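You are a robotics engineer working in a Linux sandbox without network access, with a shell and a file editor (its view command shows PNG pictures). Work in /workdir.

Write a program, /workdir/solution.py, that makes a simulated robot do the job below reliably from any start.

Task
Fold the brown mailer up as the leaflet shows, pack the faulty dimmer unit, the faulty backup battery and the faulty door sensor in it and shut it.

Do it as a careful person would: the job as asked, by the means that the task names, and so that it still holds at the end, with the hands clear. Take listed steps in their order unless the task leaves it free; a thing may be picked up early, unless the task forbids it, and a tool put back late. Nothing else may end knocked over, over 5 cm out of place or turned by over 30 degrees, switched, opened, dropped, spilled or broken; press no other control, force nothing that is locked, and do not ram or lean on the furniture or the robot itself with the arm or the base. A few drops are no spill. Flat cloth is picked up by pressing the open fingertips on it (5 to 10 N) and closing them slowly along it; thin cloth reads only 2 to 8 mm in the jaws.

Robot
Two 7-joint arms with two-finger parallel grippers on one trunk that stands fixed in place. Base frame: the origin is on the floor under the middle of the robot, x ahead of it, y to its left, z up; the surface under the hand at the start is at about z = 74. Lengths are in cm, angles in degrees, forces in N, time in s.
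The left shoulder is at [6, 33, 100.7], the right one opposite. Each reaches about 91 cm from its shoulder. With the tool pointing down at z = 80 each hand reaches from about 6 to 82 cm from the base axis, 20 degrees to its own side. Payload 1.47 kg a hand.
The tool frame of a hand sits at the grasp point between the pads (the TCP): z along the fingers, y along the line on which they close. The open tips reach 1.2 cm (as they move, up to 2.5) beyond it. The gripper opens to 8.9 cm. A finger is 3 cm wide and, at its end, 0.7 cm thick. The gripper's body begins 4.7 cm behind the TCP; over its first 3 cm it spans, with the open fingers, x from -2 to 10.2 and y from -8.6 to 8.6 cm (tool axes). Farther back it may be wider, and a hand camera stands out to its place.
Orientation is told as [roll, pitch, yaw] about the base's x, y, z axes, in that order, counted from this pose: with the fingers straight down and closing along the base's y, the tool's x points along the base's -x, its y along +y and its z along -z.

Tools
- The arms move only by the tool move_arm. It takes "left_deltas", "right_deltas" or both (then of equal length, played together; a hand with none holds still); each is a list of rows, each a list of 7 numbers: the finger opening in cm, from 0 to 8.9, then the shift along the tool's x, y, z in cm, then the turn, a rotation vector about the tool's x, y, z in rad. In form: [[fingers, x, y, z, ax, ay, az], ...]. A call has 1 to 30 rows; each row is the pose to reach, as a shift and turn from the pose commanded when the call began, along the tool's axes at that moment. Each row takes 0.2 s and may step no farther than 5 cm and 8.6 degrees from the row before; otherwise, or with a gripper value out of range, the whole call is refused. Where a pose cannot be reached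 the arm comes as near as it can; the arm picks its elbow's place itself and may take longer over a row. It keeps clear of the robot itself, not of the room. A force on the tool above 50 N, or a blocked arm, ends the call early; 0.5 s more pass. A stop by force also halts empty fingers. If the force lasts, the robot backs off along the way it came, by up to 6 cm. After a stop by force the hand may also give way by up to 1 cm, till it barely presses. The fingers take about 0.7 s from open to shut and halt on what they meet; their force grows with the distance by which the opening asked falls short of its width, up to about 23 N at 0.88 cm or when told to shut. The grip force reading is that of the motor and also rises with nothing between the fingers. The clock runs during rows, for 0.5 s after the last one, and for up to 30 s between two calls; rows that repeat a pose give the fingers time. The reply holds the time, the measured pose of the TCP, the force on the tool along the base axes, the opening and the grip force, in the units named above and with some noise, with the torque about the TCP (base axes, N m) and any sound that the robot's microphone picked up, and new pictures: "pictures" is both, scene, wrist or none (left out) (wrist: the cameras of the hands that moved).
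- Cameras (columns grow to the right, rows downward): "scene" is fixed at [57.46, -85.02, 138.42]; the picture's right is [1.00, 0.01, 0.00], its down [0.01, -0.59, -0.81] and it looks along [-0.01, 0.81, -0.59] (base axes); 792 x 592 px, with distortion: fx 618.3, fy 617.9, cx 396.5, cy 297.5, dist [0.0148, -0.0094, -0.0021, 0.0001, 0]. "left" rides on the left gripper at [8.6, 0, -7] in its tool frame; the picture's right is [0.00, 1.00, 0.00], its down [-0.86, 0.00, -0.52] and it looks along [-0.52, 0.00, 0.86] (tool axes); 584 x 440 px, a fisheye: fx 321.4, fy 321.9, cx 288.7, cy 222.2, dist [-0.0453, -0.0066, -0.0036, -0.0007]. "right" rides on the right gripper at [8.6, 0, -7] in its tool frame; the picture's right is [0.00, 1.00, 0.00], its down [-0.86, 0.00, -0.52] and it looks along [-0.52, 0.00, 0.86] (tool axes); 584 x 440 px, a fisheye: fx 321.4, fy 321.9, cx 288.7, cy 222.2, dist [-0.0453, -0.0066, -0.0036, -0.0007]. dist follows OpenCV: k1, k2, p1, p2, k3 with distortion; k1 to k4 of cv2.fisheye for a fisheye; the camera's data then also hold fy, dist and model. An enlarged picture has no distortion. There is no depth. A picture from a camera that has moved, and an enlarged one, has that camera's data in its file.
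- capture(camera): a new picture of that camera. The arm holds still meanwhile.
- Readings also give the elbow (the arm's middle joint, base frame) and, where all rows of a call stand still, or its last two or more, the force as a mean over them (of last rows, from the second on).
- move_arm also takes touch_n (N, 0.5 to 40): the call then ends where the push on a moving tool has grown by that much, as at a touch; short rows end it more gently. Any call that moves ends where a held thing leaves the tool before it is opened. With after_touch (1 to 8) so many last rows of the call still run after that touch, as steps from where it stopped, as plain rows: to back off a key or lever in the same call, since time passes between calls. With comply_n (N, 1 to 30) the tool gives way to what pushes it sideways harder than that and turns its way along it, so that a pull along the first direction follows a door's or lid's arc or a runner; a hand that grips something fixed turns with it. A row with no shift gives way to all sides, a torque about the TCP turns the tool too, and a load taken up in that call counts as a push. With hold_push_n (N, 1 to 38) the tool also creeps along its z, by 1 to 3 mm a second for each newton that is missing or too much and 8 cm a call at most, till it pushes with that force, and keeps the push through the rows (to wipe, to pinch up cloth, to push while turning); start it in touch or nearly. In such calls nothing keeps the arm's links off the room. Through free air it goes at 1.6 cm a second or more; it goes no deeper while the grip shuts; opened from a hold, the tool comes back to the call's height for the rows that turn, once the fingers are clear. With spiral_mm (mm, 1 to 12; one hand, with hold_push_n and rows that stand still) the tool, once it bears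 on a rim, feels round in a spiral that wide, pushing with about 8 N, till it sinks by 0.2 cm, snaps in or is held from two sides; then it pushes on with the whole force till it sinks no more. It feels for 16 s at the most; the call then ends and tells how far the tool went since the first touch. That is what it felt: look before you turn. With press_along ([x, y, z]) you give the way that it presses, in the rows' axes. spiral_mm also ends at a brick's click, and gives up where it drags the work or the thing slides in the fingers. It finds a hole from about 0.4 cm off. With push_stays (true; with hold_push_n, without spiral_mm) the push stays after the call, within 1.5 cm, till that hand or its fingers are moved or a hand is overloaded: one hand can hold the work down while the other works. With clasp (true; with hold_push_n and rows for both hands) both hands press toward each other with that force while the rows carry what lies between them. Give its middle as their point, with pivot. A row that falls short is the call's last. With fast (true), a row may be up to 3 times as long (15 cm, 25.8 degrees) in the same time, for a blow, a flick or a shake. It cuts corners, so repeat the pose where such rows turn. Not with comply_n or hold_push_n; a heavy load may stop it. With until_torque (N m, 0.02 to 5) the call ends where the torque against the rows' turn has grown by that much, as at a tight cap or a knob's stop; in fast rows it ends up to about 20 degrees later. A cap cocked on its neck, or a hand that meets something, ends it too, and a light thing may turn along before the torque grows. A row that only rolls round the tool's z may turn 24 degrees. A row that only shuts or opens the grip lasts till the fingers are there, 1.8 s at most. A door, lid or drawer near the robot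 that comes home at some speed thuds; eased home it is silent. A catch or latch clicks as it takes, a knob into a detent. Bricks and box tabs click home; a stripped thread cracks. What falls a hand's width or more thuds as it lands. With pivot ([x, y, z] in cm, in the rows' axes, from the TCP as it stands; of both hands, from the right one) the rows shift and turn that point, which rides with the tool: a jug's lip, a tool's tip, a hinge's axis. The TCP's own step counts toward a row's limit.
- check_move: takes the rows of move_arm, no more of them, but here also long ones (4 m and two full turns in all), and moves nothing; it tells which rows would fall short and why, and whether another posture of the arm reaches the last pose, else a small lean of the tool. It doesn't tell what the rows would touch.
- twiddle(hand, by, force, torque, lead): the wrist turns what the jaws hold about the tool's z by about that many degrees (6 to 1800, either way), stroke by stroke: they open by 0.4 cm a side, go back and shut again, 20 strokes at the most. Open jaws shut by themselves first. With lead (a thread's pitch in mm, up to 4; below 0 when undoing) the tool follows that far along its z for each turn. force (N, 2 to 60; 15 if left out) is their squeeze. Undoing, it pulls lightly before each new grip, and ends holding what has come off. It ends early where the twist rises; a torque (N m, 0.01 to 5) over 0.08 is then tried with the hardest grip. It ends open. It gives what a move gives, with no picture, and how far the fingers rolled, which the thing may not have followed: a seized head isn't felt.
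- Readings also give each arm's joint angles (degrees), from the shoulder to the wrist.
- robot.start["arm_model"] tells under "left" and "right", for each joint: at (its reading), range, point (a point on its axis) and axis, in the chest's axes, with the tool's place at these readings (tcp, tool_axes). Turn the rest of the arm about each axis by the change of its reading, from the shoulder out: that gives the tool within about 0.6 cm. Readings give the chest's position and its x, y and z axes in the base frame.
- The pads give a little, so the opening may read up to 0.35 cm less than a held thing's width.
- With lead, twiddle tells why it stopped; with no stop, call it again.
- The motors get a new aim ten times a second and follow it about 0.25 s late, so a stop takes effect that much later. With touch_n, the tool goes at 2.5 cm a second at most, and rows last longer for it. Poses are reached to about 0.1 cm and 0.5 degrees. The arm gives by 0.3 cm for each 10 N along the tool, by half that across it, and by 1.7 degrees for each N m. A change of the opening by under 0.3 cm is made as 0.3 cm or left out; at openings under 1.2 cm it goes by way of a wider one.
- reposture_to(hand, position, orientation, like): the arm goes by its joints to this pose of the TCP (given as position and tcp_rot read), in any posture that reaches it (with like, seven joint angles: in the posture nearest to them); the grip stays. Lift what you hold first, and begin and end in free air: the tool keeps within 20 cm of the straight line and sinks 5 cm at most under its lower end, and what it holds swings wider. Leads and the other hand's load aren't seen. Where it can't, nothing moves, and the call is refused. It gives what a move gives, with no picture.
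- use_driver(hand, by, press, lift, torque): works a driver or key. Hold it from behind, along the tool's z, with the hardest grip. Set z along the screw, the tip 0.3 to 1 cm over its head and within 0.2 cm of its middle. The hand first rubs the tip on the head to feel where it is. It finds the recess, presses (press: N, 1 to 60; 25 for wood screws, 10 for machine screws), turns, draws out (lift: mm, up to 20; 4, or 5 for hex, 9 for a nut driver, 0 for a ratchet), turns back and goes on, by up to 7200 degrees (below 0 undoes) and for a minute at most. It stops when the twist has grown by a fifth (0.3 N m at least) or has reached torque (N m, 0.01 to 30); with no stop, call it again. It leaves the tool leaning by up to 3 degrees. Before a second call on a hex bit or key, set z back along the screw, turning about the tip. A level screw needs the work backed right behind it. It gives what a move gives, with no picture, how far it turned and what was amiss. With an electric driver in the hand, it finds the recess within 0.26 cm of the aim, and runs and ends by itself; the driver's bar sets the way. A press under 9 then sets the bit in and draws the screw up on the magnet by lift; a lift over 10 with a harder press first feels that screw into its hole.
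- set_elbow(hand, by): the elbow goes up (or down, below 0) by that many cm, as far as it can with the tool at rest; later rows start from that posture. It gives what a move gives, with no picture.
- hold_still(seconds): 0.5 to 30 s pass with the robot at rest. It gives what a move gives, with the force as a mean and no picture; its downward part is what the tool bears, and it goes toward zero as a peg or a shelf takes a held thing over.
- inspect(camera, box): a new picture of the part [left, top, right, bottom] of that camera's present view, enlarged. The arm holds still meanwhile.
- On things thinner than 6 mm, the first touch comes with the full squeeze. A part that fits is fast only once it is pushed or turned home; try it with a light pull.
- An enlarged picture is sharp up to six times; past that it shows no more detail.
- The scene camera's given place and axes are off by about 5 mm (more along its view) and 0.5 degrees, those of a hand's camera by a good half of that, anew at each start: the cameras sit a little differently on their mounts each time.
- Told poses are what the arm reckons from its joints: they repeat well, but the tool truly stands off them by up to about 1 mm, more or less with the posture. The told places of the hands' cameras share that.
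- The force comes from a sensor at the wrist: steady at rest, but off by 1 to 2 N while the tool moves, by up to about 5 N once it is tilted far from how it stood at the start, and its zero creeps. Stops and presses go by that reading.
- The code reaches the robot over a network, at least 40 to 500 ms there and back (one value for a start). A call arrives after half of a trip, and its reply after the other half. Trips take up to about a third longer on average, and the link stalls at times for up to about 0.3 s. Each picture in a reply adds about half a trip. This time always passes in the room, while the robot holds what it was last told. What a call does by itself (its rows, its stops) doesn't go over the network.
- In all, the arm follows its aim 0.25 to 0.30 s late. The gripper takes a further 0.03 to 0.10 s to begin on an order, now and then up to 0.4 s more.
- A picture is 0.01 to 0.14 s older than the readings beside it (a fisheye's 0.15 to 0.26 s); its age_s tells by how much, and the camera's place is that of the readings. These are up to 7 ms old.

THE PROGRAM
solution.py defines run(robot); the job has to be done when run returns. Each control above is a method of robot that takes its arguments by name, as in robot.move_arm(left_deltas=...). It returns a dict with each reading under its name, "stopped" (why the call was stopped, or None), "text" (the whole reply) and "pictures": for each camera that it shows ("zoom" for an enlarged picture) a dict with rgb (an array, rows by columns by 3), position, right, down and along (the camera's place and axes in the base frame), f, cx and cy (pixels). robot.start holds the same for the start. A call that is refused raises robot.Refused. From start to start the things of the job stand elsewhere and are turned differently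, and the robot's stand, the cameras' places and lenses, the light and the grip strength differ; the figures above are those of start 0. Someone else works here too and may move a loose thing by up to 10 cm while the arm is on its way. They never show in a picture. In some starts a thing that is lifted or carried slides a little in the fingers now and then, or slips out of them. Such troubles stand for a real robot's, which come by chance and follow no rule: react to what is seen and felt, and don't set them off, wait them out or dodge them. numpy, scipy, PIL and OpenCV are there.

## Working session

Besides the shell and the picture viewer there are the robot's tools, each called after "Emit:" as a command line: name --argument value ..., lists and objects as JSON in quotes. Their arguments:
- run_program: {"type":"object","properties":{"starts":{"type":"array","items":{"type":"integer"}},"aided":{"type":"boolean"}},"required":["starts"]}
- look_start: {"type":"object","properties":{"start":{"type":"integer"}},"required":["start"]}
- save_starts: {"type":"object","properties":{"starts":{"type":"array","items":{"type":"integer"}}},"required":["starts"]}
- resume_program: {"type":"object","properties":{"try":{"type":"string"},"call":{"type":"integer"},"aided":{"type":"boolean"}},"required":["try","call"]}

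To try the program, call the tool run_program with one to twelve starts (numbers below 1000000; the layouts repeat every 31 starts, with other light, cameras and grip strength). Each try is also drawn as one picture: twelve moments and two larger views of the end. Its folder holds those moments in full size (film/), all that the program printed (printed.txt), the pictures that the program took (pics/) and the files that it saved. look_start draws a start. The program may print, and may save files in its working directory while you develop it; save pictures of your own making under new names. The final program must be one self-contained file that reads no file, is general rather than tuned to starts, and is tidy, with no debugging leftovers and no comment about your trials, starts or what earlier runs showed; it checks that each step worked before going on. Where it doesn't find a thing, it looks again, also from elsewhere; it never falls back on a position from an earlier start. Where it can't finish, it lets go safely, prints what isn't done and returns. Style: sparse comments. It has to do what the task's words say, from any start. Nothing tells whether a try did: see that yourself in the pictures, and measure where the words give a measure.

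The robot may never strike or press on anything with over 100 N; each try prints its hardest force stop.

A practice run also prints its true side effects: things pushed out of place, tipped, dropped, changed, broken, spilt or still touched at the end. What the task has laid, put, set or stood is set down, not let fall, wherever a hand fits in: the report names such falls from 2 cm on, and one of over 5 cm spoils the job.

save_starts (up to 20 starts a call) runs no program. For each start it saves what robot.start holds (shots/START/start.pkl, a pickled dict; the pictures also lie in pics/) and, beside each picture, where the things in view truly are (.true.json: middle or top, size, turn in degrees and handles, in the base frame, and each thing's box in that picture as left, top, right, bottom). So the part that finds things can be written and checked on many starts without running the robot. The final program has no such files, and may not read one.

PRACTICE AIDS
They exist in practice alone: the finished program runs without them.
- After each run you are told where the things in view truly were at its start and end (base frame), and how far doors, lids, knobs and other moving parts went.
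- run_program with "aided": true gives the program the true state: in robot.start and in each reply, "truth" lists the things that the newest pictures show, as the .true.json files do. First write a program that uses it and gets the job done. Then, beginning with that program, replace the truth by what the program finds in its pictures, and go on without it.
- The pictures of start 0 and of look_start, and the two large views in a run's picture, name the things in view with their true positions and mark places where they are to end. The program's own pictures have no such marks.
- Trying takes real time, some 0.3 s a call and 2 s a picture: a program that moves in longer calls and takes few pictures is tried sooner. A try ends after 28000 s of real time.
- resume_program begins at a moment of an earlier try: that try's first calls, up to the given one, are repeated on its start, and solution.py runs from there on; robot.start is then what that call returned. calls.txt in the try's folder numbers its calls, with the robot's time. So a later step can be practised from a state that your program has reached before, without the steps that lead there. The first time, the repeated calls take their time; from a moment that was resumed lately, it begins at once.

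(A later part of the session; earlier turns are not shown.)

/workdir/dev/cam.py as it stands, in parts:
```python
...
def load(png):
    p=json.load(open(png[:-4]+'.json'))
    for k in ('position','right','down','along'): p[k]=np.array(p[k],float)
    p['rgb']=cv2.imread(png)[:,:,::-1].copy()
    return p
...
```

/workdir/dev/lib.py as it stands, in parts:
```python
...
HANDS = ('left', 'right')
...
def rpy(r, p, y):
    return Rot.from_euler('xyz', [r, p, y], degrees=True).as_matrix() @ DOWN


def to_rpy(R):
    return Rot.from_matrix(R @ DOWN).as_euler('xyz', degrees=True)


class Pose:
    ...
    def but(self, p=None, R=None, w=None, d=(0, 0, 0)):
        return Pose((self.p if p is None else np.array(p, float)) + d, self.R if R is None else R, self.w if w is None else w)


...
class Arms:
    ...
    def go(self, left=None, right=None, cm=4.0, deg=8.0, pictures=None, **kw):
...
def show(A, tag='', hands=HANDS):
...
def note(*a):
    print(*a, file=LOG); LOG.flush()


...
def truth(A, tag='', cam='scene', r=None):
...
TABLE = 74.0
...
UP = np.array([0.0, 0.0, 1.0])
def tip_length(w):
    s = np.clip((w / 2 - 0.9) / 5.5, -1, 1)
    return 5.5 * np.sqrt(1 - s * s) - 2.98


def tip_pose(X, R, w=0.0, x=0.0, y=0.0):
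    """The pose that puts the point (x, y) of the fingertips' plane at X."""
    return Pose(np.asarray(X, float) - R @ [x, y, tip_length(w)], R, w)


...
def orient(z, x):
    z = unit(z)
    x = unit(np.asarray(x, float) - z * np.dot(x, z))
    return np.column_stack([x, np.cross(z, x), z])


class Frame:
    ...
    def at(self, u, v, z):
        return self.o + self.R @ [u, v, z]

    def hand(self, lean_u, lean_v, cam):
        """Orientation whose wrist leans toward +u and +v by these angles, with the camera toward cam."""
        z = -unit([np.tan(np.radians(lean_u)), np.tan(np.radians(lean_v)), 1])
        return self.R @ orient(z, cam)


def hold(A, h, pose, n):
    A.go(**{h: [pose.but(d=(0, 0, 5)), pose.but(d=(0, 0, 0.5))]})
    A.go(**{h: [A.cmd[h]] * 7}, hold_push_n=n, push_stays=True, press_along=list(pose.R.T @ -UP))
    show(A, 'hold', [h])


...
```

View /workdir/v/m.png

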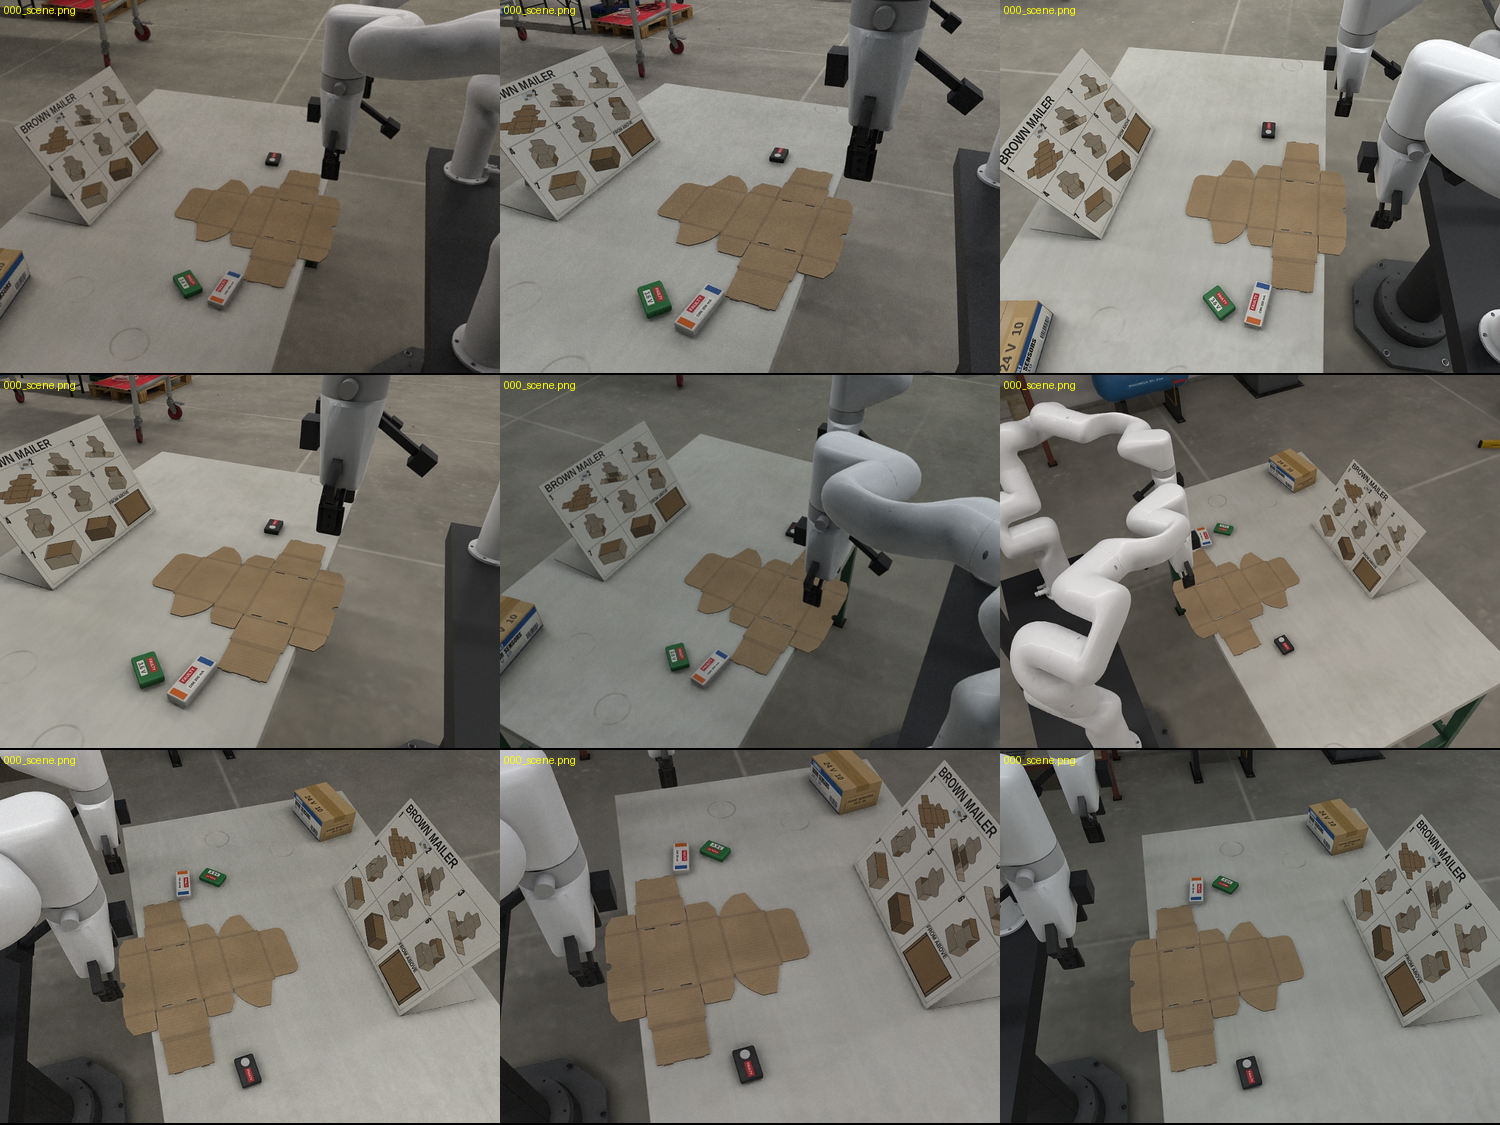

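```bash
cd /workdir && ls . dev runs && cat dev/lib.py
```

```text
.:
dev
pics
runs
shots
solution.py
start0
v

dev:
build.sh
cam.py
e1.py
e2.py
e3.py
e4.py
e5.py
lg.sh
lib.py
mont.py

runs:
003_start21
004_start13
005_start13
006_start13
007_start13
008_start13
009_start13
import numpy as np
import cv2
from scipy.spatial.transform import Rotation as Rot

DOWN = np.diag([-1.0, 1.0, -1.0])
HANDS = ('left', 'right')


def rot(axis, deg):
    axis = np.asarray(axis, float)
    return Rot.from_rotvec(axis / np.linalg.norm(axis) * np.radians(deg)).as_matrix()


def rpy(r, p, y):
    return Rot.from_euler('xyz', [r, p, y], degrees=True).as_matrix() @ DOWN


def to_rpy(R):
    return Rot.from_matrix(R @ DOWN).as_euler('xyz', degrees=True)


class Pose:
    def __init__(self, p, R, w):
        self.p, self.R, self.w = np.array(p, float), np.array(R, float), float(w)

    def but(self, p=None, R=None, w=None, d=(0, 0, 0)):
        return Pose((self.p if p is None else np.array(p, float)) + d, self.R if R is None else R, self.w if w is None else w)


def blend(a, b, t):
    v = Rot.from_matrix(b.R @ a.R.T).as_rotvec()
    return Pose(a.p + (b.p - a.p) * t, Rot.from_rotvec(v * t).as_matrix() @ a.R, b.w)


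def steps(a, b, cm, deg):
    turn = np.degrees(Rot.from_matrix(b.R @ a.R.T).magnitude())
    return max(np.linalg.norm(b.p - a.p) / cm, turn / deg)


def nearest(line, to):
    along = [blend(a, b, t) for a, b in zip(line, line[1:]) for t in np.linspace(0, 1, 21)]
    return min(along, key=lambda q: np.linalg.norm(q.p - to.p))


class Arms:
    def __init__(self, robot):
        self.robot, self.last, self.cmd = robot, robot.start, {}
        for h in HANDS:
            self.cmd[h] = self.measured(h)
            self.cmd[h].w = min(8.9, self.cmd[h].w)

    def measured(self, h):
        return Pose(self.last[h + '_position'], rpy(*self.last[h + '_tcp_rot']), self.last[h + '_width'])

    def force(self, h):
        return np.array(self.last[h + '_force'])

    def sync(self, h):
        self.cmd[h] = self.measured(h).but(w=self.cmd[h].w)

    def go(self, left=None, right=None, cm=4.0, deg=8.0, pictures=None, **kw):
        paths = {h: ([p] if isinstance(p, Pose) else list(p)) for h, p in (('left', left), ('right', right)) if p is not None}
        n = max(len(p) for p in paths.values())
        rows = {h: [] for h in paths}
        at = {h: self.cmd[h] for h in paths}
        for i in range(n):
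            to = {h: p[min(i, len(p) - 1)] for h, p in paths.items()}
            k = max(1, int(np.ceil(max(steps(at[h], to[h], cm, deg) for h in paths) - 1e-6)))
            for h in paths:
                rows[h] += [blend(at[h], to[h], (j + 1) / k) for j in range(k)]
            at = to
        total = len(next(iter(rows.values())))
        for i in range(0, total, 30):
            args = dict(kw)
            for h in paths:
                c = self.cmd[h]
                args[h + '_deltas'] = [[float(np.clip(q.w, 0, 8.9)), *map(float, c.R.T @ (q.p - c.p)),
                                        *map(float, Rot.from_matrix(c.R.T @ q.R).as_rotvec())] for q in rows[h][i:i + 30]]
            if pictures and i + 30 >= total:
                args['pictures'] = pictures
            self.last = self.robot.move_arm(**args)
            for h in paths:
                line = [self.cmd[h]] + rows[h][i:i + 30]
                self.cmd[h] = line[-1]
                if self.last['stopped'] and "row's line" in self.last['stopped']:
                    self.cmd[h] = nearest(line, self.measured(h))
                elif self.last['stopped']:
                    self.sync(h)
                elif 'hold_push_n' in kw:
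                    self.cmd[h] = self.cmd[h].but(p=self.measured(h).p)
            if self.last['stopped']:
                break
        return self.last


def show(A, tag='', hands=HANDS):
    r = A.last
    s = f"{tag} t={r['time_s']}"
    for h in hands:
        m = A.measured(h)
        e = m.p - A.cmd[h].p
        ea = np.degrees(Rot.from_matrix(m.R @ A.cmd[h].R.T).magnitude())
        s += f" | {h[0].upper()} {r[h+'_position']} e{np.linalg.norm(e):.2f} {ea:.1f}d F{r[h+'_force']} w{r[h+'_width']}"
    if r['stopped']:
        s += ' STOP ' + (str(r['stopped'])[10:20] if 'as much as was asked' in r['stopped'] else str(r['stopped'])[:150])
    extra = [l[:150] for l in r['text'].split('\n') if not l.startswith(('left_', 'right_', 'time_s', 'chest', 'stopped', 'left joints', 'right joints', 'picture'))]
    LOG.write(s + ' ' + (str(extra) if extra else '') + '\n'); LOG.flush()


def note(*a):
    print(*a, file=LOG); LOG.flush()


LOG = open('log.txt', 'w')
SHORT = {'left': 'L', 'right': 'R', 'front': 'F', 'back': 'B', 'wall': 'w', 'ear': 'e', 'outer': 'o', 'inner': 'i', 'top': 't', 'lid': 'lid', 'wing': 'W', 'tuck': 'tuck', 'flap': ''}


def truth(A, tag='', cam='scene', r=None):
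    r = r or A.robot.capture(camera=cam)
    out = {}
    s = ''
    for t in r.get('truth') or []:
        n = t['name']
        if n == 'brown mailer':
            s = f"box {t['centre']} {t['yaw']} tilt {t['tilt']}"
            out['box'] = t
        elif 'now' in t:
            out[''.join(SHORT[w] for w in n.split()[2:])] = t['now']
    note('   T', tag, s, ' '.join(f'{k}={v:.0f}' for k, v in sorted(out.items()) if k != 'box'))
    return out


def zoom_at(A, X, r=12, cam='scene'):
    p = A.robot.start['pictures'].get(cam) or SCENE
    d = np.array(X) - p['position']
    z = d @ p['along']
    u, v = p['cx'] + p['f'] * (d @ p['right']) / z, p['cy'] + p['f'] * (d @ p['down']) / z
    k = p['f'] * r / z
    return A.robot.inspect(camera=cam, box=[int(max(0, u - k * 1.33)), int(max(0, v - k)), int(min(792, u + k * 1.33)), int(min(592, v + k))])


TABLE = 74.0
CARD = 0.3
UP = np.array([0.0, 0.0, 1.0])


def tip_length(w):
    s = np.clip((w / 2 - 0.9) / 5.5, -1, 1)
    return 5.5 * np.sqrt(1 - s * s) - 2.98


def tip_pose(X, R, w=0.0, x=0.0, y=0.0):
    """The pose that puts the point (x, y) of the fingertips' plane at X."""
    return Pose(np.asarray(X, float) - R @ [x, y, tip_length(w)], R, w)


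def unit(v):
    v = np.asarray(v, float)
    return v / np.linalg.norm(v)


def orient(z, x):
    z = unit(z)
    x = unit(np.asarray(x, float) - z * np.dot(x, z))
    return np.column_stack([x, np.cross(z, x), z])


class Frame:
    def __init__(self, x, y, yaw):
        self.o, self.R, self.yaw = np.array([x, y, TABLE]), rot(UP, yaw), yaw

    def at(self, u, v, z):
        return self.o + self.R @ [u, v, z]

    def hand(self, lean_u, lean_v, cam):
        """Orientation whose wrist leans toward +u and +v by these angles, with the camera toward cam."""
        z = -unit([np.tan(np.radians(lean_u)), np.tan(np.radians(lean_v)), 1])
        return self.R @ orient(z, cam)


def hold(A, h, pose, n):
    A.go(**{h: [pose.but(d=(0, 0, 5)), pose.but(d=(0, 0, 0.5))]})
    A.go(**{h: [A.cmd[h]] * 7}, hold_push_n=n, push_stays=True, press_along=list(pose.R.T @ -UP))
    show(A, 'hold', [h])


def low(R, w=0.0, ys=None):
    """Tool (x, y) of the lowest corner of the fingertips."""
    return 1.3 * np.sign(-R[2, 0]) * (abs(R[2, 0]) > 1e-3), (w / 2 + 0.7) * np.sign(-R[2, 1]) * (abs(R[2, 1]) > 1e-3)
```

```bash
cd /workdir && cat dev/e5.py && cat dev/cam.py && cat dev/build.sh dev/lg.sh dev/mont.py
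```

```text
def run(robot):
    A = Arms(robot)
    F = Frame(52.3, 3.9, -90.4)
    A.go(left=Pose([50, 30, 100], rpy(0, 0, 180), 0), right=Pose([55, -20, 95], rpy(0, 0, -170), 0))
    Rh = F.hand(-35, 0, [0, 1, 0])
    x, y = low(Rh)
    hold(A, 'left', tip_pose(F.at(1, 19, 0.3), Rh, 0, x, y), 20)
    note(A.last['text'])
    for name, R, w, cx, cy in (('yface', F.hand(0, 0, [0, 1, 0]), 0, 0, 1), ('yface-4', F.hand(-4, 0, [0, 1, 0]), 0, 0, 1), ('xface', F.hand(0, 0, [1, 0, 0]), 0, -1.5, 0), ('xface-4', F.hand(-4, 0, [1, 0, 0]), 0, -1.5, 0), ('pad', F.hand(6, 0, [0, 1, 0]), 8.9, 0, -1)):
        out = F.R[:, 0]
        sy = np.sign(R[:, 1] @ out)
        cy = 0 if cy == 0 else (-sy * 0.7 if w == 0 else sy * w / 2)
        P = tip_pose(F.at(15.0, 19, 0.6), R, w, cx, cy)
        A.go(right=[A.cmd['right'].but(d=(0, 0, 4)), P.but(d=(0, 0, 5)), P]); show(A, name, ['right'])
        A.go(right=P.but(d=(0, 0, -1.2)), cm=0.1, touch_n=2); show(A, 'table', ['right'])
        note('   contact z', (A.cmd['right'].p + R @ [cx, cy, tip_length(w)])[2] - TABLE)
        A.go(right=A.cmd['right'].but(d=(0, 0, 0.06)))
        A.go(right=[A.cmd['right']] * 8, hold_push_n=6, press_along=list(R.T @ -out)); show(A, 'edge', ['right'])
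        note('   contact u', (F.R.T @ (A.cmd['right'].p + R @ [cx, cy, tip_length(w)] - F.o)).round(2))
        P0 = A.cmd['right']
        def arc(ph, r=6.5):
            a = np.radians(ph)
            return P0.but(d=-out * r * (1 - np.cos(a)) + UP * r * np.sin(a))
        A.go(right=[arc(p) for p in (0, 0, 0, 1, 2, 4, 6, 8, 10, 12, 14, 16, 18, 20, 22, 24, 26, 28, 30, 30)], hold_push_n=6, press_along=list(R.T @ -out)); show(A, 'lift', ['right'])
        note('   contact u', (F.R.T @ (A.cmd['right'].p + R @ [cx, cy, tip_length(w)] - F.o)).round(2))
        t = truth(A, name, 'right')
        A.go(right=[A.cmd['right'].but(d=out * 3)])
        t = truth(A, 'released', 'right')
        if t.get('RlidW', 0) > 1:
            Q = tip_pose(F.at(12.5, 19, 0.2), R, w, 0, -0 if w == 0 else cy)
            A.go(right=[A.cmd['right'].but(d=(0, 0, 3)), Q.but(d=(0, 0, 5)), Q.but(d=(0, 0, 1))]); A.go(right=Q, cm=0.2, touch_n=5)
            A.go(right=Q.but(d=(0, 0, 5)))
            t = truth(A, 'flattened', 'right')
import numpy as np, cv2, json
def load(png):
    p=json.load(open(png[:-4]+'.json'))
    for k in ('position','right','down','along'): p[k]=np.array(p[k],float)
    p['rgb']=cv2.imread(png)[:,:,::-1].copy()
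    return p
def project(p,X):
    X=np.asarray(X,float); d=X-p['position']
    x,y,z=d@p['right'],d@p['down'],d@p['along']
    k=p.get('dist'); 
    if p.get('model')=='fisheye':
        r=np.hypot(x,y)+1e-9; t=np.arctan2(r,z); t2=t*t
        s=t*(1+t2*(k[0]+t2*(k[1]+t2*(k[2]+t2*k[3]))))/r
        a,b=x*s,y*s
    else:
        a,b=x/z,y/z
        if k is not None:
            r2=a*a+b*b; s=1+r2*(k[0]+r2*(k[1]+r2*k[4]))
            a,b=a*s+2*k[2]*a*b+k[3]*(r2+2*a*a), b*s+k[2]*(r2+2*b*b)+2*k[3]*a*b
    return np.stack([p['cx']+p['f']*a,p['cy']+p.get('fy',p['f'])*b],-1)
def ortho(p,x0,x1,y0,y1,z,res):
    xs=np.arange(x1,x0,-res); ys=np.arange(y1,y0,-res)
    X,Y=np.meshgrid(xs,ys,indexing='ij')
    uv=project(p,np.stack([X,Y,np.full_like(X,z)],-1)).astype(np.float32)
    return cv2.remap(p['rgb'],uv[...,0],uv[...,1],cv2.INTER_LINEAR)
#!/bin/bash
cd /workdir/dev; cat "$@" > ../solution.py
#!/bin/bash
d=$(ls -d /workdir/runs/*/ | sort | tail -1); echo $d; cut -c1-${1:-200} $d/log.txt; tail -5 $d/printed.txt | cut -c1-300
import sys,glob
from PIL import Image, ImageDraw
def mont(fs,out,cols=2,w=792):
    ims=[Image.open(f).convert('RGB') for f in fs]
    h=int(w*0.75); rows=(len(ims)+cols-1)//cols
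    W=Image.new('RGB',(cols*w,rows*h))
    for i,(f,im) in enumerate(zip(fs,ims)):
        im=im.resize((w,int(im.height*w/im.width)),Image.LANCZOS); ImageDraw.Draw(im).text((4,4),f.split('/')[-1],fill=(255,255,0))
        W.paste(im,((i%cols)*w,(i//cols)*h))
    W.save(out)
if __name__=='__main__':
    cols=int(sys.argv[1]); w=int(sys.argv[2]); mont(sys.argv[3:],'/workdir/v/m.png',cols,w)
```

View /workdir/start0/pics/000_scene.png

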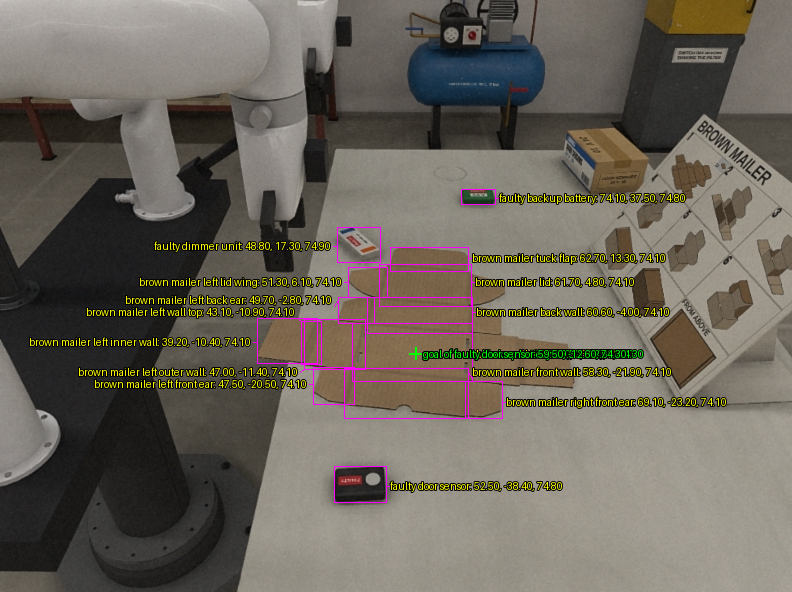

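```bash
cd /workdir && ls shots/106/pics shots/261/pics && python3 -c "
import json
t=json.load(open('shots/106/pics/'+sorted(__import__('os').listdir('shots/106/pics'))[-1]))
print(json.dumps(t)[:3500])
"; ls runs/009_start13 runs/009_start13/pics | head -40
```

```text
shots/106/pics:
000_left.json
000_left.png
000_left.true.json
000_right.json
000_right.png
000_right.true.json
000_scene.json
000_scene.png
000_scene.true.json

shots/261/pics:
000_left.json
000_left.png
000_left.true.json
000_right.json
000_right.png
000_right.true.json
000_scene.json
000_scene.png
000_scene.true.json
{"time_s": 0.0, "things": [{"name": "brown mailer", "centre": [52.3, 3.9, 74.1], "size": [17.6, 10.8, 0.3], "yaw": -90.0, "tilt": 0, "foot_top_z": [74.0, 74.3], "box": [434, 284, 506, 375]}, {"name": "faulty dimmer unit", "centre": [59.7, 32.6, 74.9], "size": [10.0, 4.0, 1.8], "yaw": -98.0, "tilt": 0, "foot_top_z": [74.0, 75.8], "box": [386, 446, 431, 523]}, {"name": "brown mailer inside", "top": [52.7, 3.9, 74.3], "size": [13.2, 8.1], "yaw": -90.0}, {"name": "faulty backup battery", "centre": [68.5, 33.3, 74.8], "size": [7.0, 4.6, 1.7], "yaw": 136.0, "tilt": 0, "foot_top_z": [74.0, 75.7], "box": [321, 453, 374, 510]}, {"name": "faulty door sensor", "centre": [63.1, -23.9, 74.8], "size": [6.2, 4.2, 1.6], "yaw": -87.0, "tilt": 0, "foot_top_z": [74.0, 75.6], "box": [414, 193, 437, 220]}, {"name": "brown mailer right front ear", "centre": [43.3, -6.9, 74.1], "handles": [[43.7, -8.7, 74.1]], "moves": "turns", "axis": [-1.0, 0.01, 0.0], "pivot": [43.1, -4.5, 74.1], "now": -0.0, "shut_open": [90.0, 0.0], "box": [507, 271, 546, 296]}, {"name": "brown mailer right outer wall", "centre": [52.2, -8.6, 74.1], "moves": "turns", "axis": [-1.0, 0.01, 0.0], "pivot": [52.3, -4.9, 74.1], "now": -0.0, "shut_open":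 [90.0, 0.0], "box": [444, 254, 507, 290]}, {"name": "brown mailer right wall top", "centre": [52.2, -12.6, 74.1], "moves": "turns", "axis": [-1.0, 0.01, 0.0], "pivot": [52.2, -12.2, 74.1], "now": 0.0, "shut_open": [90.0, 0.0], "box": [450, 251, 505, 260]}, {"name": "brown mailer right inner wall", "centre": [52.2, -16.5, 74.1], "handles": [[52.2, -19.3, 74.1]], "moves": "turns", "axis": [-1.0, 0.01, 0.0], "pivot": [52.2, -12.9, 74.1], "now": 0.0, "shut_open": [90.0, 0.0], "box": [450, 224, 505, 257]}, {"name": "brown mailer front wall", "centre": [43.3, 3.9, 74.1], "moves": "turns", "axis": [0.01, 1.0, 0.0], "pivot": [46.9, 3.9, 74.1], "now": -0.0, "shut_open": [90.0, 0.0], "box": [502, 291, 548, 380]}, {"name": "brown mailer right back ear", "centre": [61.2, -7.1, 74.1], "handles": [[60.8, -8.9, 74.1]], "moves": "turns", "axis": [-1.0, 0.01, 0.0], "pivot": [61.4, -4.7, 74.1], "now": 0.0, "shut_open": [90.0, 0.0], "box": [405, 261, 445, 285]}, {"name": "brown mailer left front ear", "centre": [43.5, 14.8, 74.1], "handles": [[43.9, 16.6, 74.1]], "moves": "turns", "axis": [1.0, -0.01, 0.0], "pivot": [43.2, 12.4, 74.1], "now": -0.0, "shut_open": [90.0, 0.0], "box": [504, 373, 548, 406]}, {"name": "brown mailer left inner wall", "centre": [52.4, 24.3, 74.1], "handles": [[52.5, 27.1, 74.1]], "moves": "turns", "axis": [1.0, -0.01, 0.0], "pivot": [52.4, 20.7, 74.1], "now": 0.0, "shut_open": [90.0, 0.0], "box": [430, 411, 499, 465]}, {"name": "brown mailer left wall top", "centre": [52.4, 20.4, 74.1], "moves": "turns", "axis": [1.0, -0.01, 0.0], "pivot": [52.4, 20.0, 74.1], "now": 0.0, "shut_open": [90.0, 0.0], "box": [432, 408, 500, 419]}, {"name": "brown mailer left outer wall", "centre": [52.4, 16.4, 74.1], "moves": "turns", "axis": [1.0, -0.01, 0.0], "pivot": [52.4, 12.7, 74.1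], "now": -0.0, "shut_open": [90.0, 0.0], "box": [430, 367, 503, 417]}, {"name": "brown mailer back wall", "centre": [61.4, 3.8, 74.1], "moves": "turns", "axis": [-0.01, -1.0, 0.0], "pivot": [57.7, 3.9, 74.1], "now": -0.0, "shut_open": [90.0, 0.0], "box": [391, 281, 445, 366]}]}
runs/009_start13:
calls.txt
film
film.png
log.txt
pics
printed.txt
solution.py

runs/009_start13/pics:
000_left.json
000_left.png
000_right.json
000_right.png
000_scene.json
000_scene.png
013_right.json
013_right.png
015_right.json
015_right.png
023_right.json
023_right.png
025_right.json
025_right.png
033_right.json
033_right.png
036_right.json
036_right.png
041_right.json
041_right.png
049_right.json
049_right.png
051_right.json
051_right.png
056_right.json
056_right.png
064_right.json
064_right.png
066_right.json
066_right.png
```

```bash
cd /workdir && python3 -c "
import pickle
s=pickle.load(open('shots/106/start.pkl','rb'))
print([k for k in s])
m=s['arm_model']
for h in ('left','right'):
    print(h)
    for k,v in m[h].items():
        if isinstance(v,list) and isinstance(v[0],dict):
            for j in v: print('  ',j)
        else: print(' ',k,v)
"; cat runs/009_start13/calls.txt | head -8; sed -n 1,30p runs/009_start13/log.txt | cut -c1-250
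```

```text
['stopped', 'text', 'time_s', 'left_position', 'left_tcp_rot', 'left_force', 'left_wrist_torque', 'left_width', 'left_gripper_force', 'left_joint angles', 'left_elbow', 'right_position', 'right_tcp_rot', 'right_force', 'right_wrist_torque', 'right_width', 'right_gripper_force', 'right_joint angles', 'right_elbow', 'chest position', 'chest axes', 'pictures', 'arm_model']
left
  at [82.27, -40.72, -47.71, 124.91, -29.01, 85.76, -135.24]
  range [[-175.0, 175.0], [-116.0, 118.0], [-175.0, 175.0], [-3.0, 181.0], [-175.0, 175.0], [-95.0, 178.0], [-175.0, 175.0]]
  point [[6.0, 33.0, 0.0], [6.0, 33.0, 0.0], [3.43, 51.94, 22.21], [7.64, 49.81, 24.51], [34.87, 28.05, 28.75], [34.87, 28.05, 28.75], [40.27, 22.7, 19.05]]
  axis [[0.0, 0.0, -1.0], [0.9909, 0.1345, 0.0], [0.0877, -0.6464, -0.7579], [0.5914, 0.646, -0.4826], [-0.7075, 0.7028, 0.0737], [0.7048, 0.7094, 0.0012], [-0.001, -0.0008, 1.0]]
  slides [False, False, False, False, False, False, False]
  tcp [40.28, 22.71, 4.07]
  tool_axes [[-1.0, 0.0009, -0.001], [0.0009, 1.0, 0.0008], [0.001, 0.0008, -1.0]]
right
  at [25.71, -3.0, 5.51, 113.38, 0.31, 69.6, -148.88]
  range [[-175.0, 175.0], [-116.0, 118.0], [-175.0, 175.0], [-3.0, 181.0], [-175.0, 175.0], [-95.0, 178.0], [-175.0, 175.0]]
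  point [[6.0, -33.0, 0.0], [6.0, -33.0, 0.0], [4.62, -33.66, 29.26], [9.1, -30.95, 29.53], [38.88, -12.93, 24.86], [38.88, -12.93, 24.86], [45.39, -9.0, 15.16]]
  axis [[0.0, 0.0, 1.0], [-0.4337, 0.901, 0.0], [-0.0471, -0.0227, 0.9986], [-0.5182, 0.8552, -0.005], [0.8026, 0.4842, -0.3485], [-0.5166, 0.8562, 0.0001], [0.0001, 0.0002, -1.0]]
  slides [False, False, False, False, False, False, False]
  tcp [45.39, -9.0, 0.18]
  tool_axes [[-1.0, 0.0003, -0.0001], [0.0003, 1.0, 0.0002], [0.0001, 0.0002, -1.0]]
1 5.3 s move_arm
2 8.5 s move_arm
3 10.6 s move_arm
4 13.4 s move_arm
5 15.7 s move_arm
6 16.7 s move_arm
7 19.0 s move_arm
8 23.7 s move_arm
hold t=10.6 | L [71.52, 3.48, 76.35] e0.00 0.9d F[-7.8, 2.7, 19.9] w0.0 
time_s: 10.6
left_position: [71.52, 3.48, 76.35]
left_tcp_rot: [35.7, 0.5, 179.4]
left_force: [-7.8, 2.7, 19.9]
left_mean force: [-4.85, 1.86, 12.61]
left_still pressing with: 20
left_wrist_torque: [-0.06, 0.19, -0.02]
left_width: 0.0
left_gripper_force: 22.2
left_joint angles: [10.4, 60.0, 9.1, 66.5, 35.7, 50.0, -8.9]
left_elbow: [33.39, 27.11, 110.78]
right_position: [54.96, -19.96, 95.03]
right_tcp_rot: [0.1, -0.1, -170.2]
right_force: [0.0, 0.0, 0.1]
right_mean force: [-0.06, 0.01, 0.16]
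right_wrist_torque: [0.0, 0.01, 0.01]
right_width: 0.0
right_gripper_force: 22.3
right_joint angles: [18.6, 8.1, -3.9, 110.0, 0.5, 62.1, 4.7]
right_elbow: [14.91, -30.4, 128.98]
left joints allow a turn about the tool's z of: [200.0, -190.0]
chest position: [-0.06, -0.01, 100.69]
chest axes: [[1.0, 0.0, 0.0006], [0.0, 1.0, 0.0], [-0.0006, 0.0, 1.0]]
yface t=13.4 | R [71.26, -11.98, 77.23] e0.20 0.3d F[0.1, -0.3, 0.5] w0.0 
table t=15.7 | R [71.12, -12.01, 76.43] e0.10 0.3d F[0.0, 0.0, 0.2] w0.0 STOP  row 8 (ri 
   contact z -0.01500000000001478
edge t=19.0 | R [71.24, -10.22, 76.76] e0.00 0.4d F[0.3, -1.6, 3.5] w0.0 
   contact u [13.29 19.04  0.31]
lift t=23.7 | R [71.19, -4.06, 79.69] e0.00 0.3d F[0.0, 0.1, -0.1] w0.0 
```

View /workdir/shots/261/pics/000_scene.png

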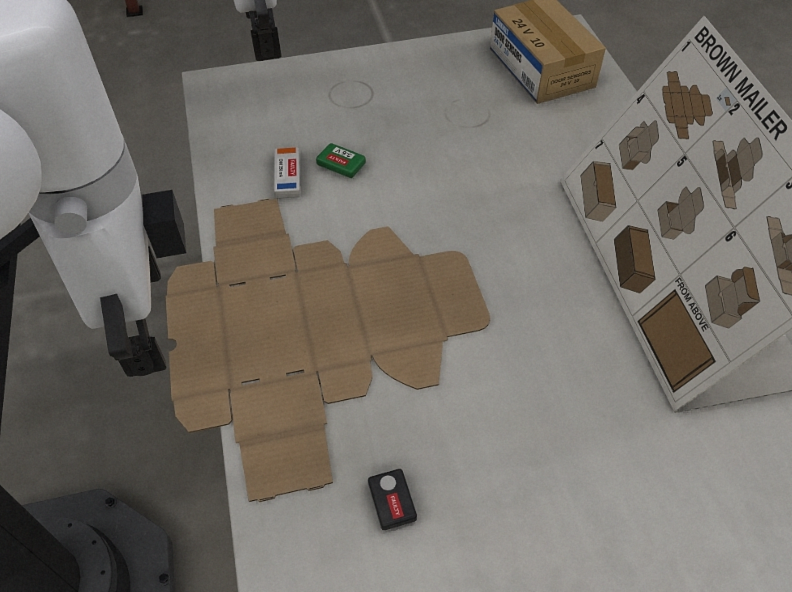

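```bash
cd /workdir && cat > dev/chk.py <<'EOF'

from scipy.spatial import cKDTree


def _box(x0, x1, y0, y1, z0, z1, s=0.8):
    g = [np.linspace(a, b, max(2, int(abs(b - a) / s) + 2)) for a, b in ((x0, x1), (y0, y1), (z0, z1))]
    P = np.stack(np.meshgrid(*g, indexing='ij'), -1).reshape(-1, 3)
    on = np.zeros(len(P), bool)
    for k in range(3):
        on |= (P[:, k] == g[k][0]) | (P[:, k] == g[k][-1])
    return P[on]


_CLOUD = {}


def cloud(w):
    w = round(w * 2) / 2
    if w not in _CLOUD:
        t, e = tip_length(w), 5.1 + 3.65 * w / 8.9
        parts = {}
        parts['pad'] = np.vstack([_box(-1.6, 1.6, s * w / 2, s * (w / 2 + 0.68), t - 4.1, t, 0.5) for s in (-1, 1)])
        parts['rib'] = np.vstack([_box(-0.8, 0.8, s * w / 2, s * (w / 2 + 1.3), t - 5, t - 0.9, 0.5) for s in (-1, 1)])
        parts['link'] = np.vstack([_box(-1.5, 1.5, s * w / 2, s * e, t - 8.5, t - 5.9) for s in (-1, 1)])
        parts['body'] = np.vstack([_box(-2.6, 2.6, -5.1, 5.1, -4.7, -8), _box(-3.75, 3.75, -5.1, 5.1, -8, -15.3)])
        parts['black'] = _box(-5.7, -3.2, -2, 2, -8.3, -11.9)
        parts['cam'] = np.vstack([_box(7.7, 11, -1.8, 1.8, -6.6, -10), _box(3, 9, -1, 1, -10, -12)])
        a = np.linspace(0, 2 * np.pi, 24)
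        parts['wrist'] = np.array([[4.8 * np.cos(k), 4.8 * np.sin(k), z] for k in a for z in np.arange(-30, -15, 1.2)])
        _CLOUD[w] = np.vstack(list(parts.values())), np.concatenate([[k] * len(v) for k, v in parts.items()])
    return _CLOUD[w]


def clearance(a, b):
    (Pa, na), (Pb, nb) = cloud(a.w), cloud(b.w)
    d, i = cKDTree(Pb @ b.R.T + b.p).query(Pa @ a.R.T + a.p)
    k = d.argmin()
    return d[k], na[k], nb[i[k]]


class Dry:
    class Refused(Exception):
        pass

    def __init__(self, start):
        self.start, self.n = start, 0
        self.at = {h: Pose(start[h + '_position'], rpy(*start[h + '_tcp_rot']), 8.9) for h in HANDS}
        self.t = 0

    def reply(self):
        r = dict(self.start, stopped=None, text='', time_s=round(self.t, 1))
        for h in HANDS:
            q = self.at[h]
            r.update({h + '_position': list(q.p.round(2).tolist()), h + '_tcp_rot': list(to_rpy(q.R)), h + '_width': q.w, h + '_force': [0, 0, 0]})
        return r

    def move_arm(self, **kw):
        self.n += 1
        base = dict(self.at)
        n = len(kw.get('left_deltas') or kw.get('right_deltas'))
        self.t += 0.2 * n + 0.8
        worst, floor = (99,), (99,)
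        for i in range(n):
            for h in HANDS:
                if kw.get(h + '_deltas'):
                    r, c = kw[h + '_deltas'][i], base[h]
                    q = self.at[h] = Pose(c.p + c.R @ r[1:4], c.R @ Rot.from_rotvec(r[4:]).as_matrix(), r[0])
                    P, names = cloud(q.w)
                    X = P @ q.R.T + q.p
                    m = (X[:, 0] > EDGE) & (names != 'pad')
                    if m.any():
                        k = X[m, 2].argmin()
                        floor = min(floor, (round(X[m, 2][k] - TABLE, 1), h, str(names[m][k]), i))
            c = clearance(self.at['left'], self.at['right'])
            worst = min(worst, (round(float(c[0]), 1), str(c[1]), str(c[2]), i))
        if worst[0] < 3:
            note('   !! hands', self.n, worst)
        if floor[0] < 0.3:
            note('   !! table', self.n, floor)
        return self.reply()

    def __getattr__(self, k):
        return lambda **kw: self.reply()


EDGE = 45.7
if __name__ == '__main__':
    import pickle, sys
    run(Dry(pickle.load(open('/workdir/shots/%s/start.pkl' % (sys.argv[1] if len(sys.argv) > 1 else 261), 'rb'))))
EOF
cat > dev/dry.sh <<'EOF'
#!/bin/bash
mkdir -p /tmp/dry; cd /tmp/dry; cat /workdir/solution.py /workdir/dev/chk.py > d.py; python3 d.py $1 && grep -B1 '!!' log.txt | cut -c1-120
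EOF
chmod +x dev/dry.sh
cat > dev/e6.py <<'EOF'


def cs(deg):
    return np.cos(np.radians(deg)), np.sin(np.radians(deg))


def support(R, n, w=0.0):
    """Tool (x, y) of the fingertips' corner that lies farthest along n."""
    t = R.T @ n
    return 1.5 * np.clip(t[0] * 6, -1, 1), (w / 2 + 0.68) * np.clip(t[1] * 6, -1, 1)


def touching(X, R, n, w=0.0):
    return tip_pose(X, R, w, *support(R, n, w))


def back_wall(A, F):
    U, V = F.R[:, 0], F.R[:, 1]
    Rs = F.hand(0, -10, [0, -1, 0])
    see = touching(F.at(-3, -11.3, 0.3), Rs, -UP)
    Ru = orient(-U * cs(27)[0] - UP * cs(27)[1], UP)
    under = lambda u: touching(F.at(u, 19, 0.4), Ru, -UP)
    A.go(left=[see.but(d=(0, 0, 12)), see.but(d=(0, 0, 1))], right=[under(17).but(d=(0, 0, 12)), under(17)])
    A.go(left=see.but(d=(0, 0, -1.5)), cm=0.3); show(A, 'seesaw'); truth(A, 'seesaw')
    A.go(right=under(10), cm=1); show(A, 'under', ['right'])
    A.go(left=see.but(d=(0, 0, 3)), cm=0.4); truth(A, 'under')
    Rh = F.hand(0, -40, [0, -1, 0])
    grip = touching(F.at(-2.0, -2.0, 0.3), Rh, -UP, 6)
    grip = tip_pose(F.at(-2.0, -2.0, 0.3), Rh, 6, 1.5, 0)
    hold(A, 'left', grip, 18); truth(A, 'held')

    def push(a, r, u, trail):
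        c, s = cs(a)
        d, n = V * c + UP * s, UP * c - V * s
        R = orient(-U * cs(trail)[0] + n * cs(trail)[1], UP)
        return touching(F.at(u, 5.41, 0.15) + d * r - n * 0.15, R, n)
    A.go(right=[push(20, 13.5, 9, -25), push(30, 13.5, 7, -15), push(40, 13.5, 5, 0), push(50, 13.5, 5, 15)] + [push(a, 13, 5, 30) for a in range(60, 121, 10)], cm=1.5)
    show(A, 'swept'); truth(A, 'swept')
    A.go(left=[grip.but(d=(0, 0, 0.5)), grip.but(d=-V * 6 + UP * 0.8), grip.but(d=-V * 12 - U * 20 + UP * 5)], cm=2); truth(A, 'holder off')
    for a, r, t in ((135, 10, 35), (150, 7.5, 45), (158, 6.7, 55), (164, 6.5, 60)):
        A.go(right=push(a, r, 4, t), cm=0.7); show(A, f'fold {a}', ['right']); truth(A, a)
    A.go(right=[push(150, 7.5, 4, 45), push(135, 10, 5, 35)] + [push(a, 12, 5, 30) for a in range(120, 69, -10)], cm=1.5)
    A.go(right=[A.cmd['right'].but(d=U * 15)]); truth(A, 'rest')


def run(robot):
    A = Arms(robot)
    F = Frame(52.3, 3.9, -90.4)
    A.go(left=Pose([45, 20, 100], rpy(0, 0, 0), 0), right=Pose([55, -25, 100], rpy(0, 0, -90), 0))
    back_wall(A, F)
EOF
dev/build.sh lib.py e6.py && dev/dry.sh
```

```text
   T held  
   !! table 8 (np.float64(-2.8), 'right', 'wrist', 9)
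--
   T 164  
   !! table 14 (np.float64(-0.3), 'right', 'wrist', 18)
   !! table 15 (np.float64(-0.3), 'right', 'wrist', 0)
```

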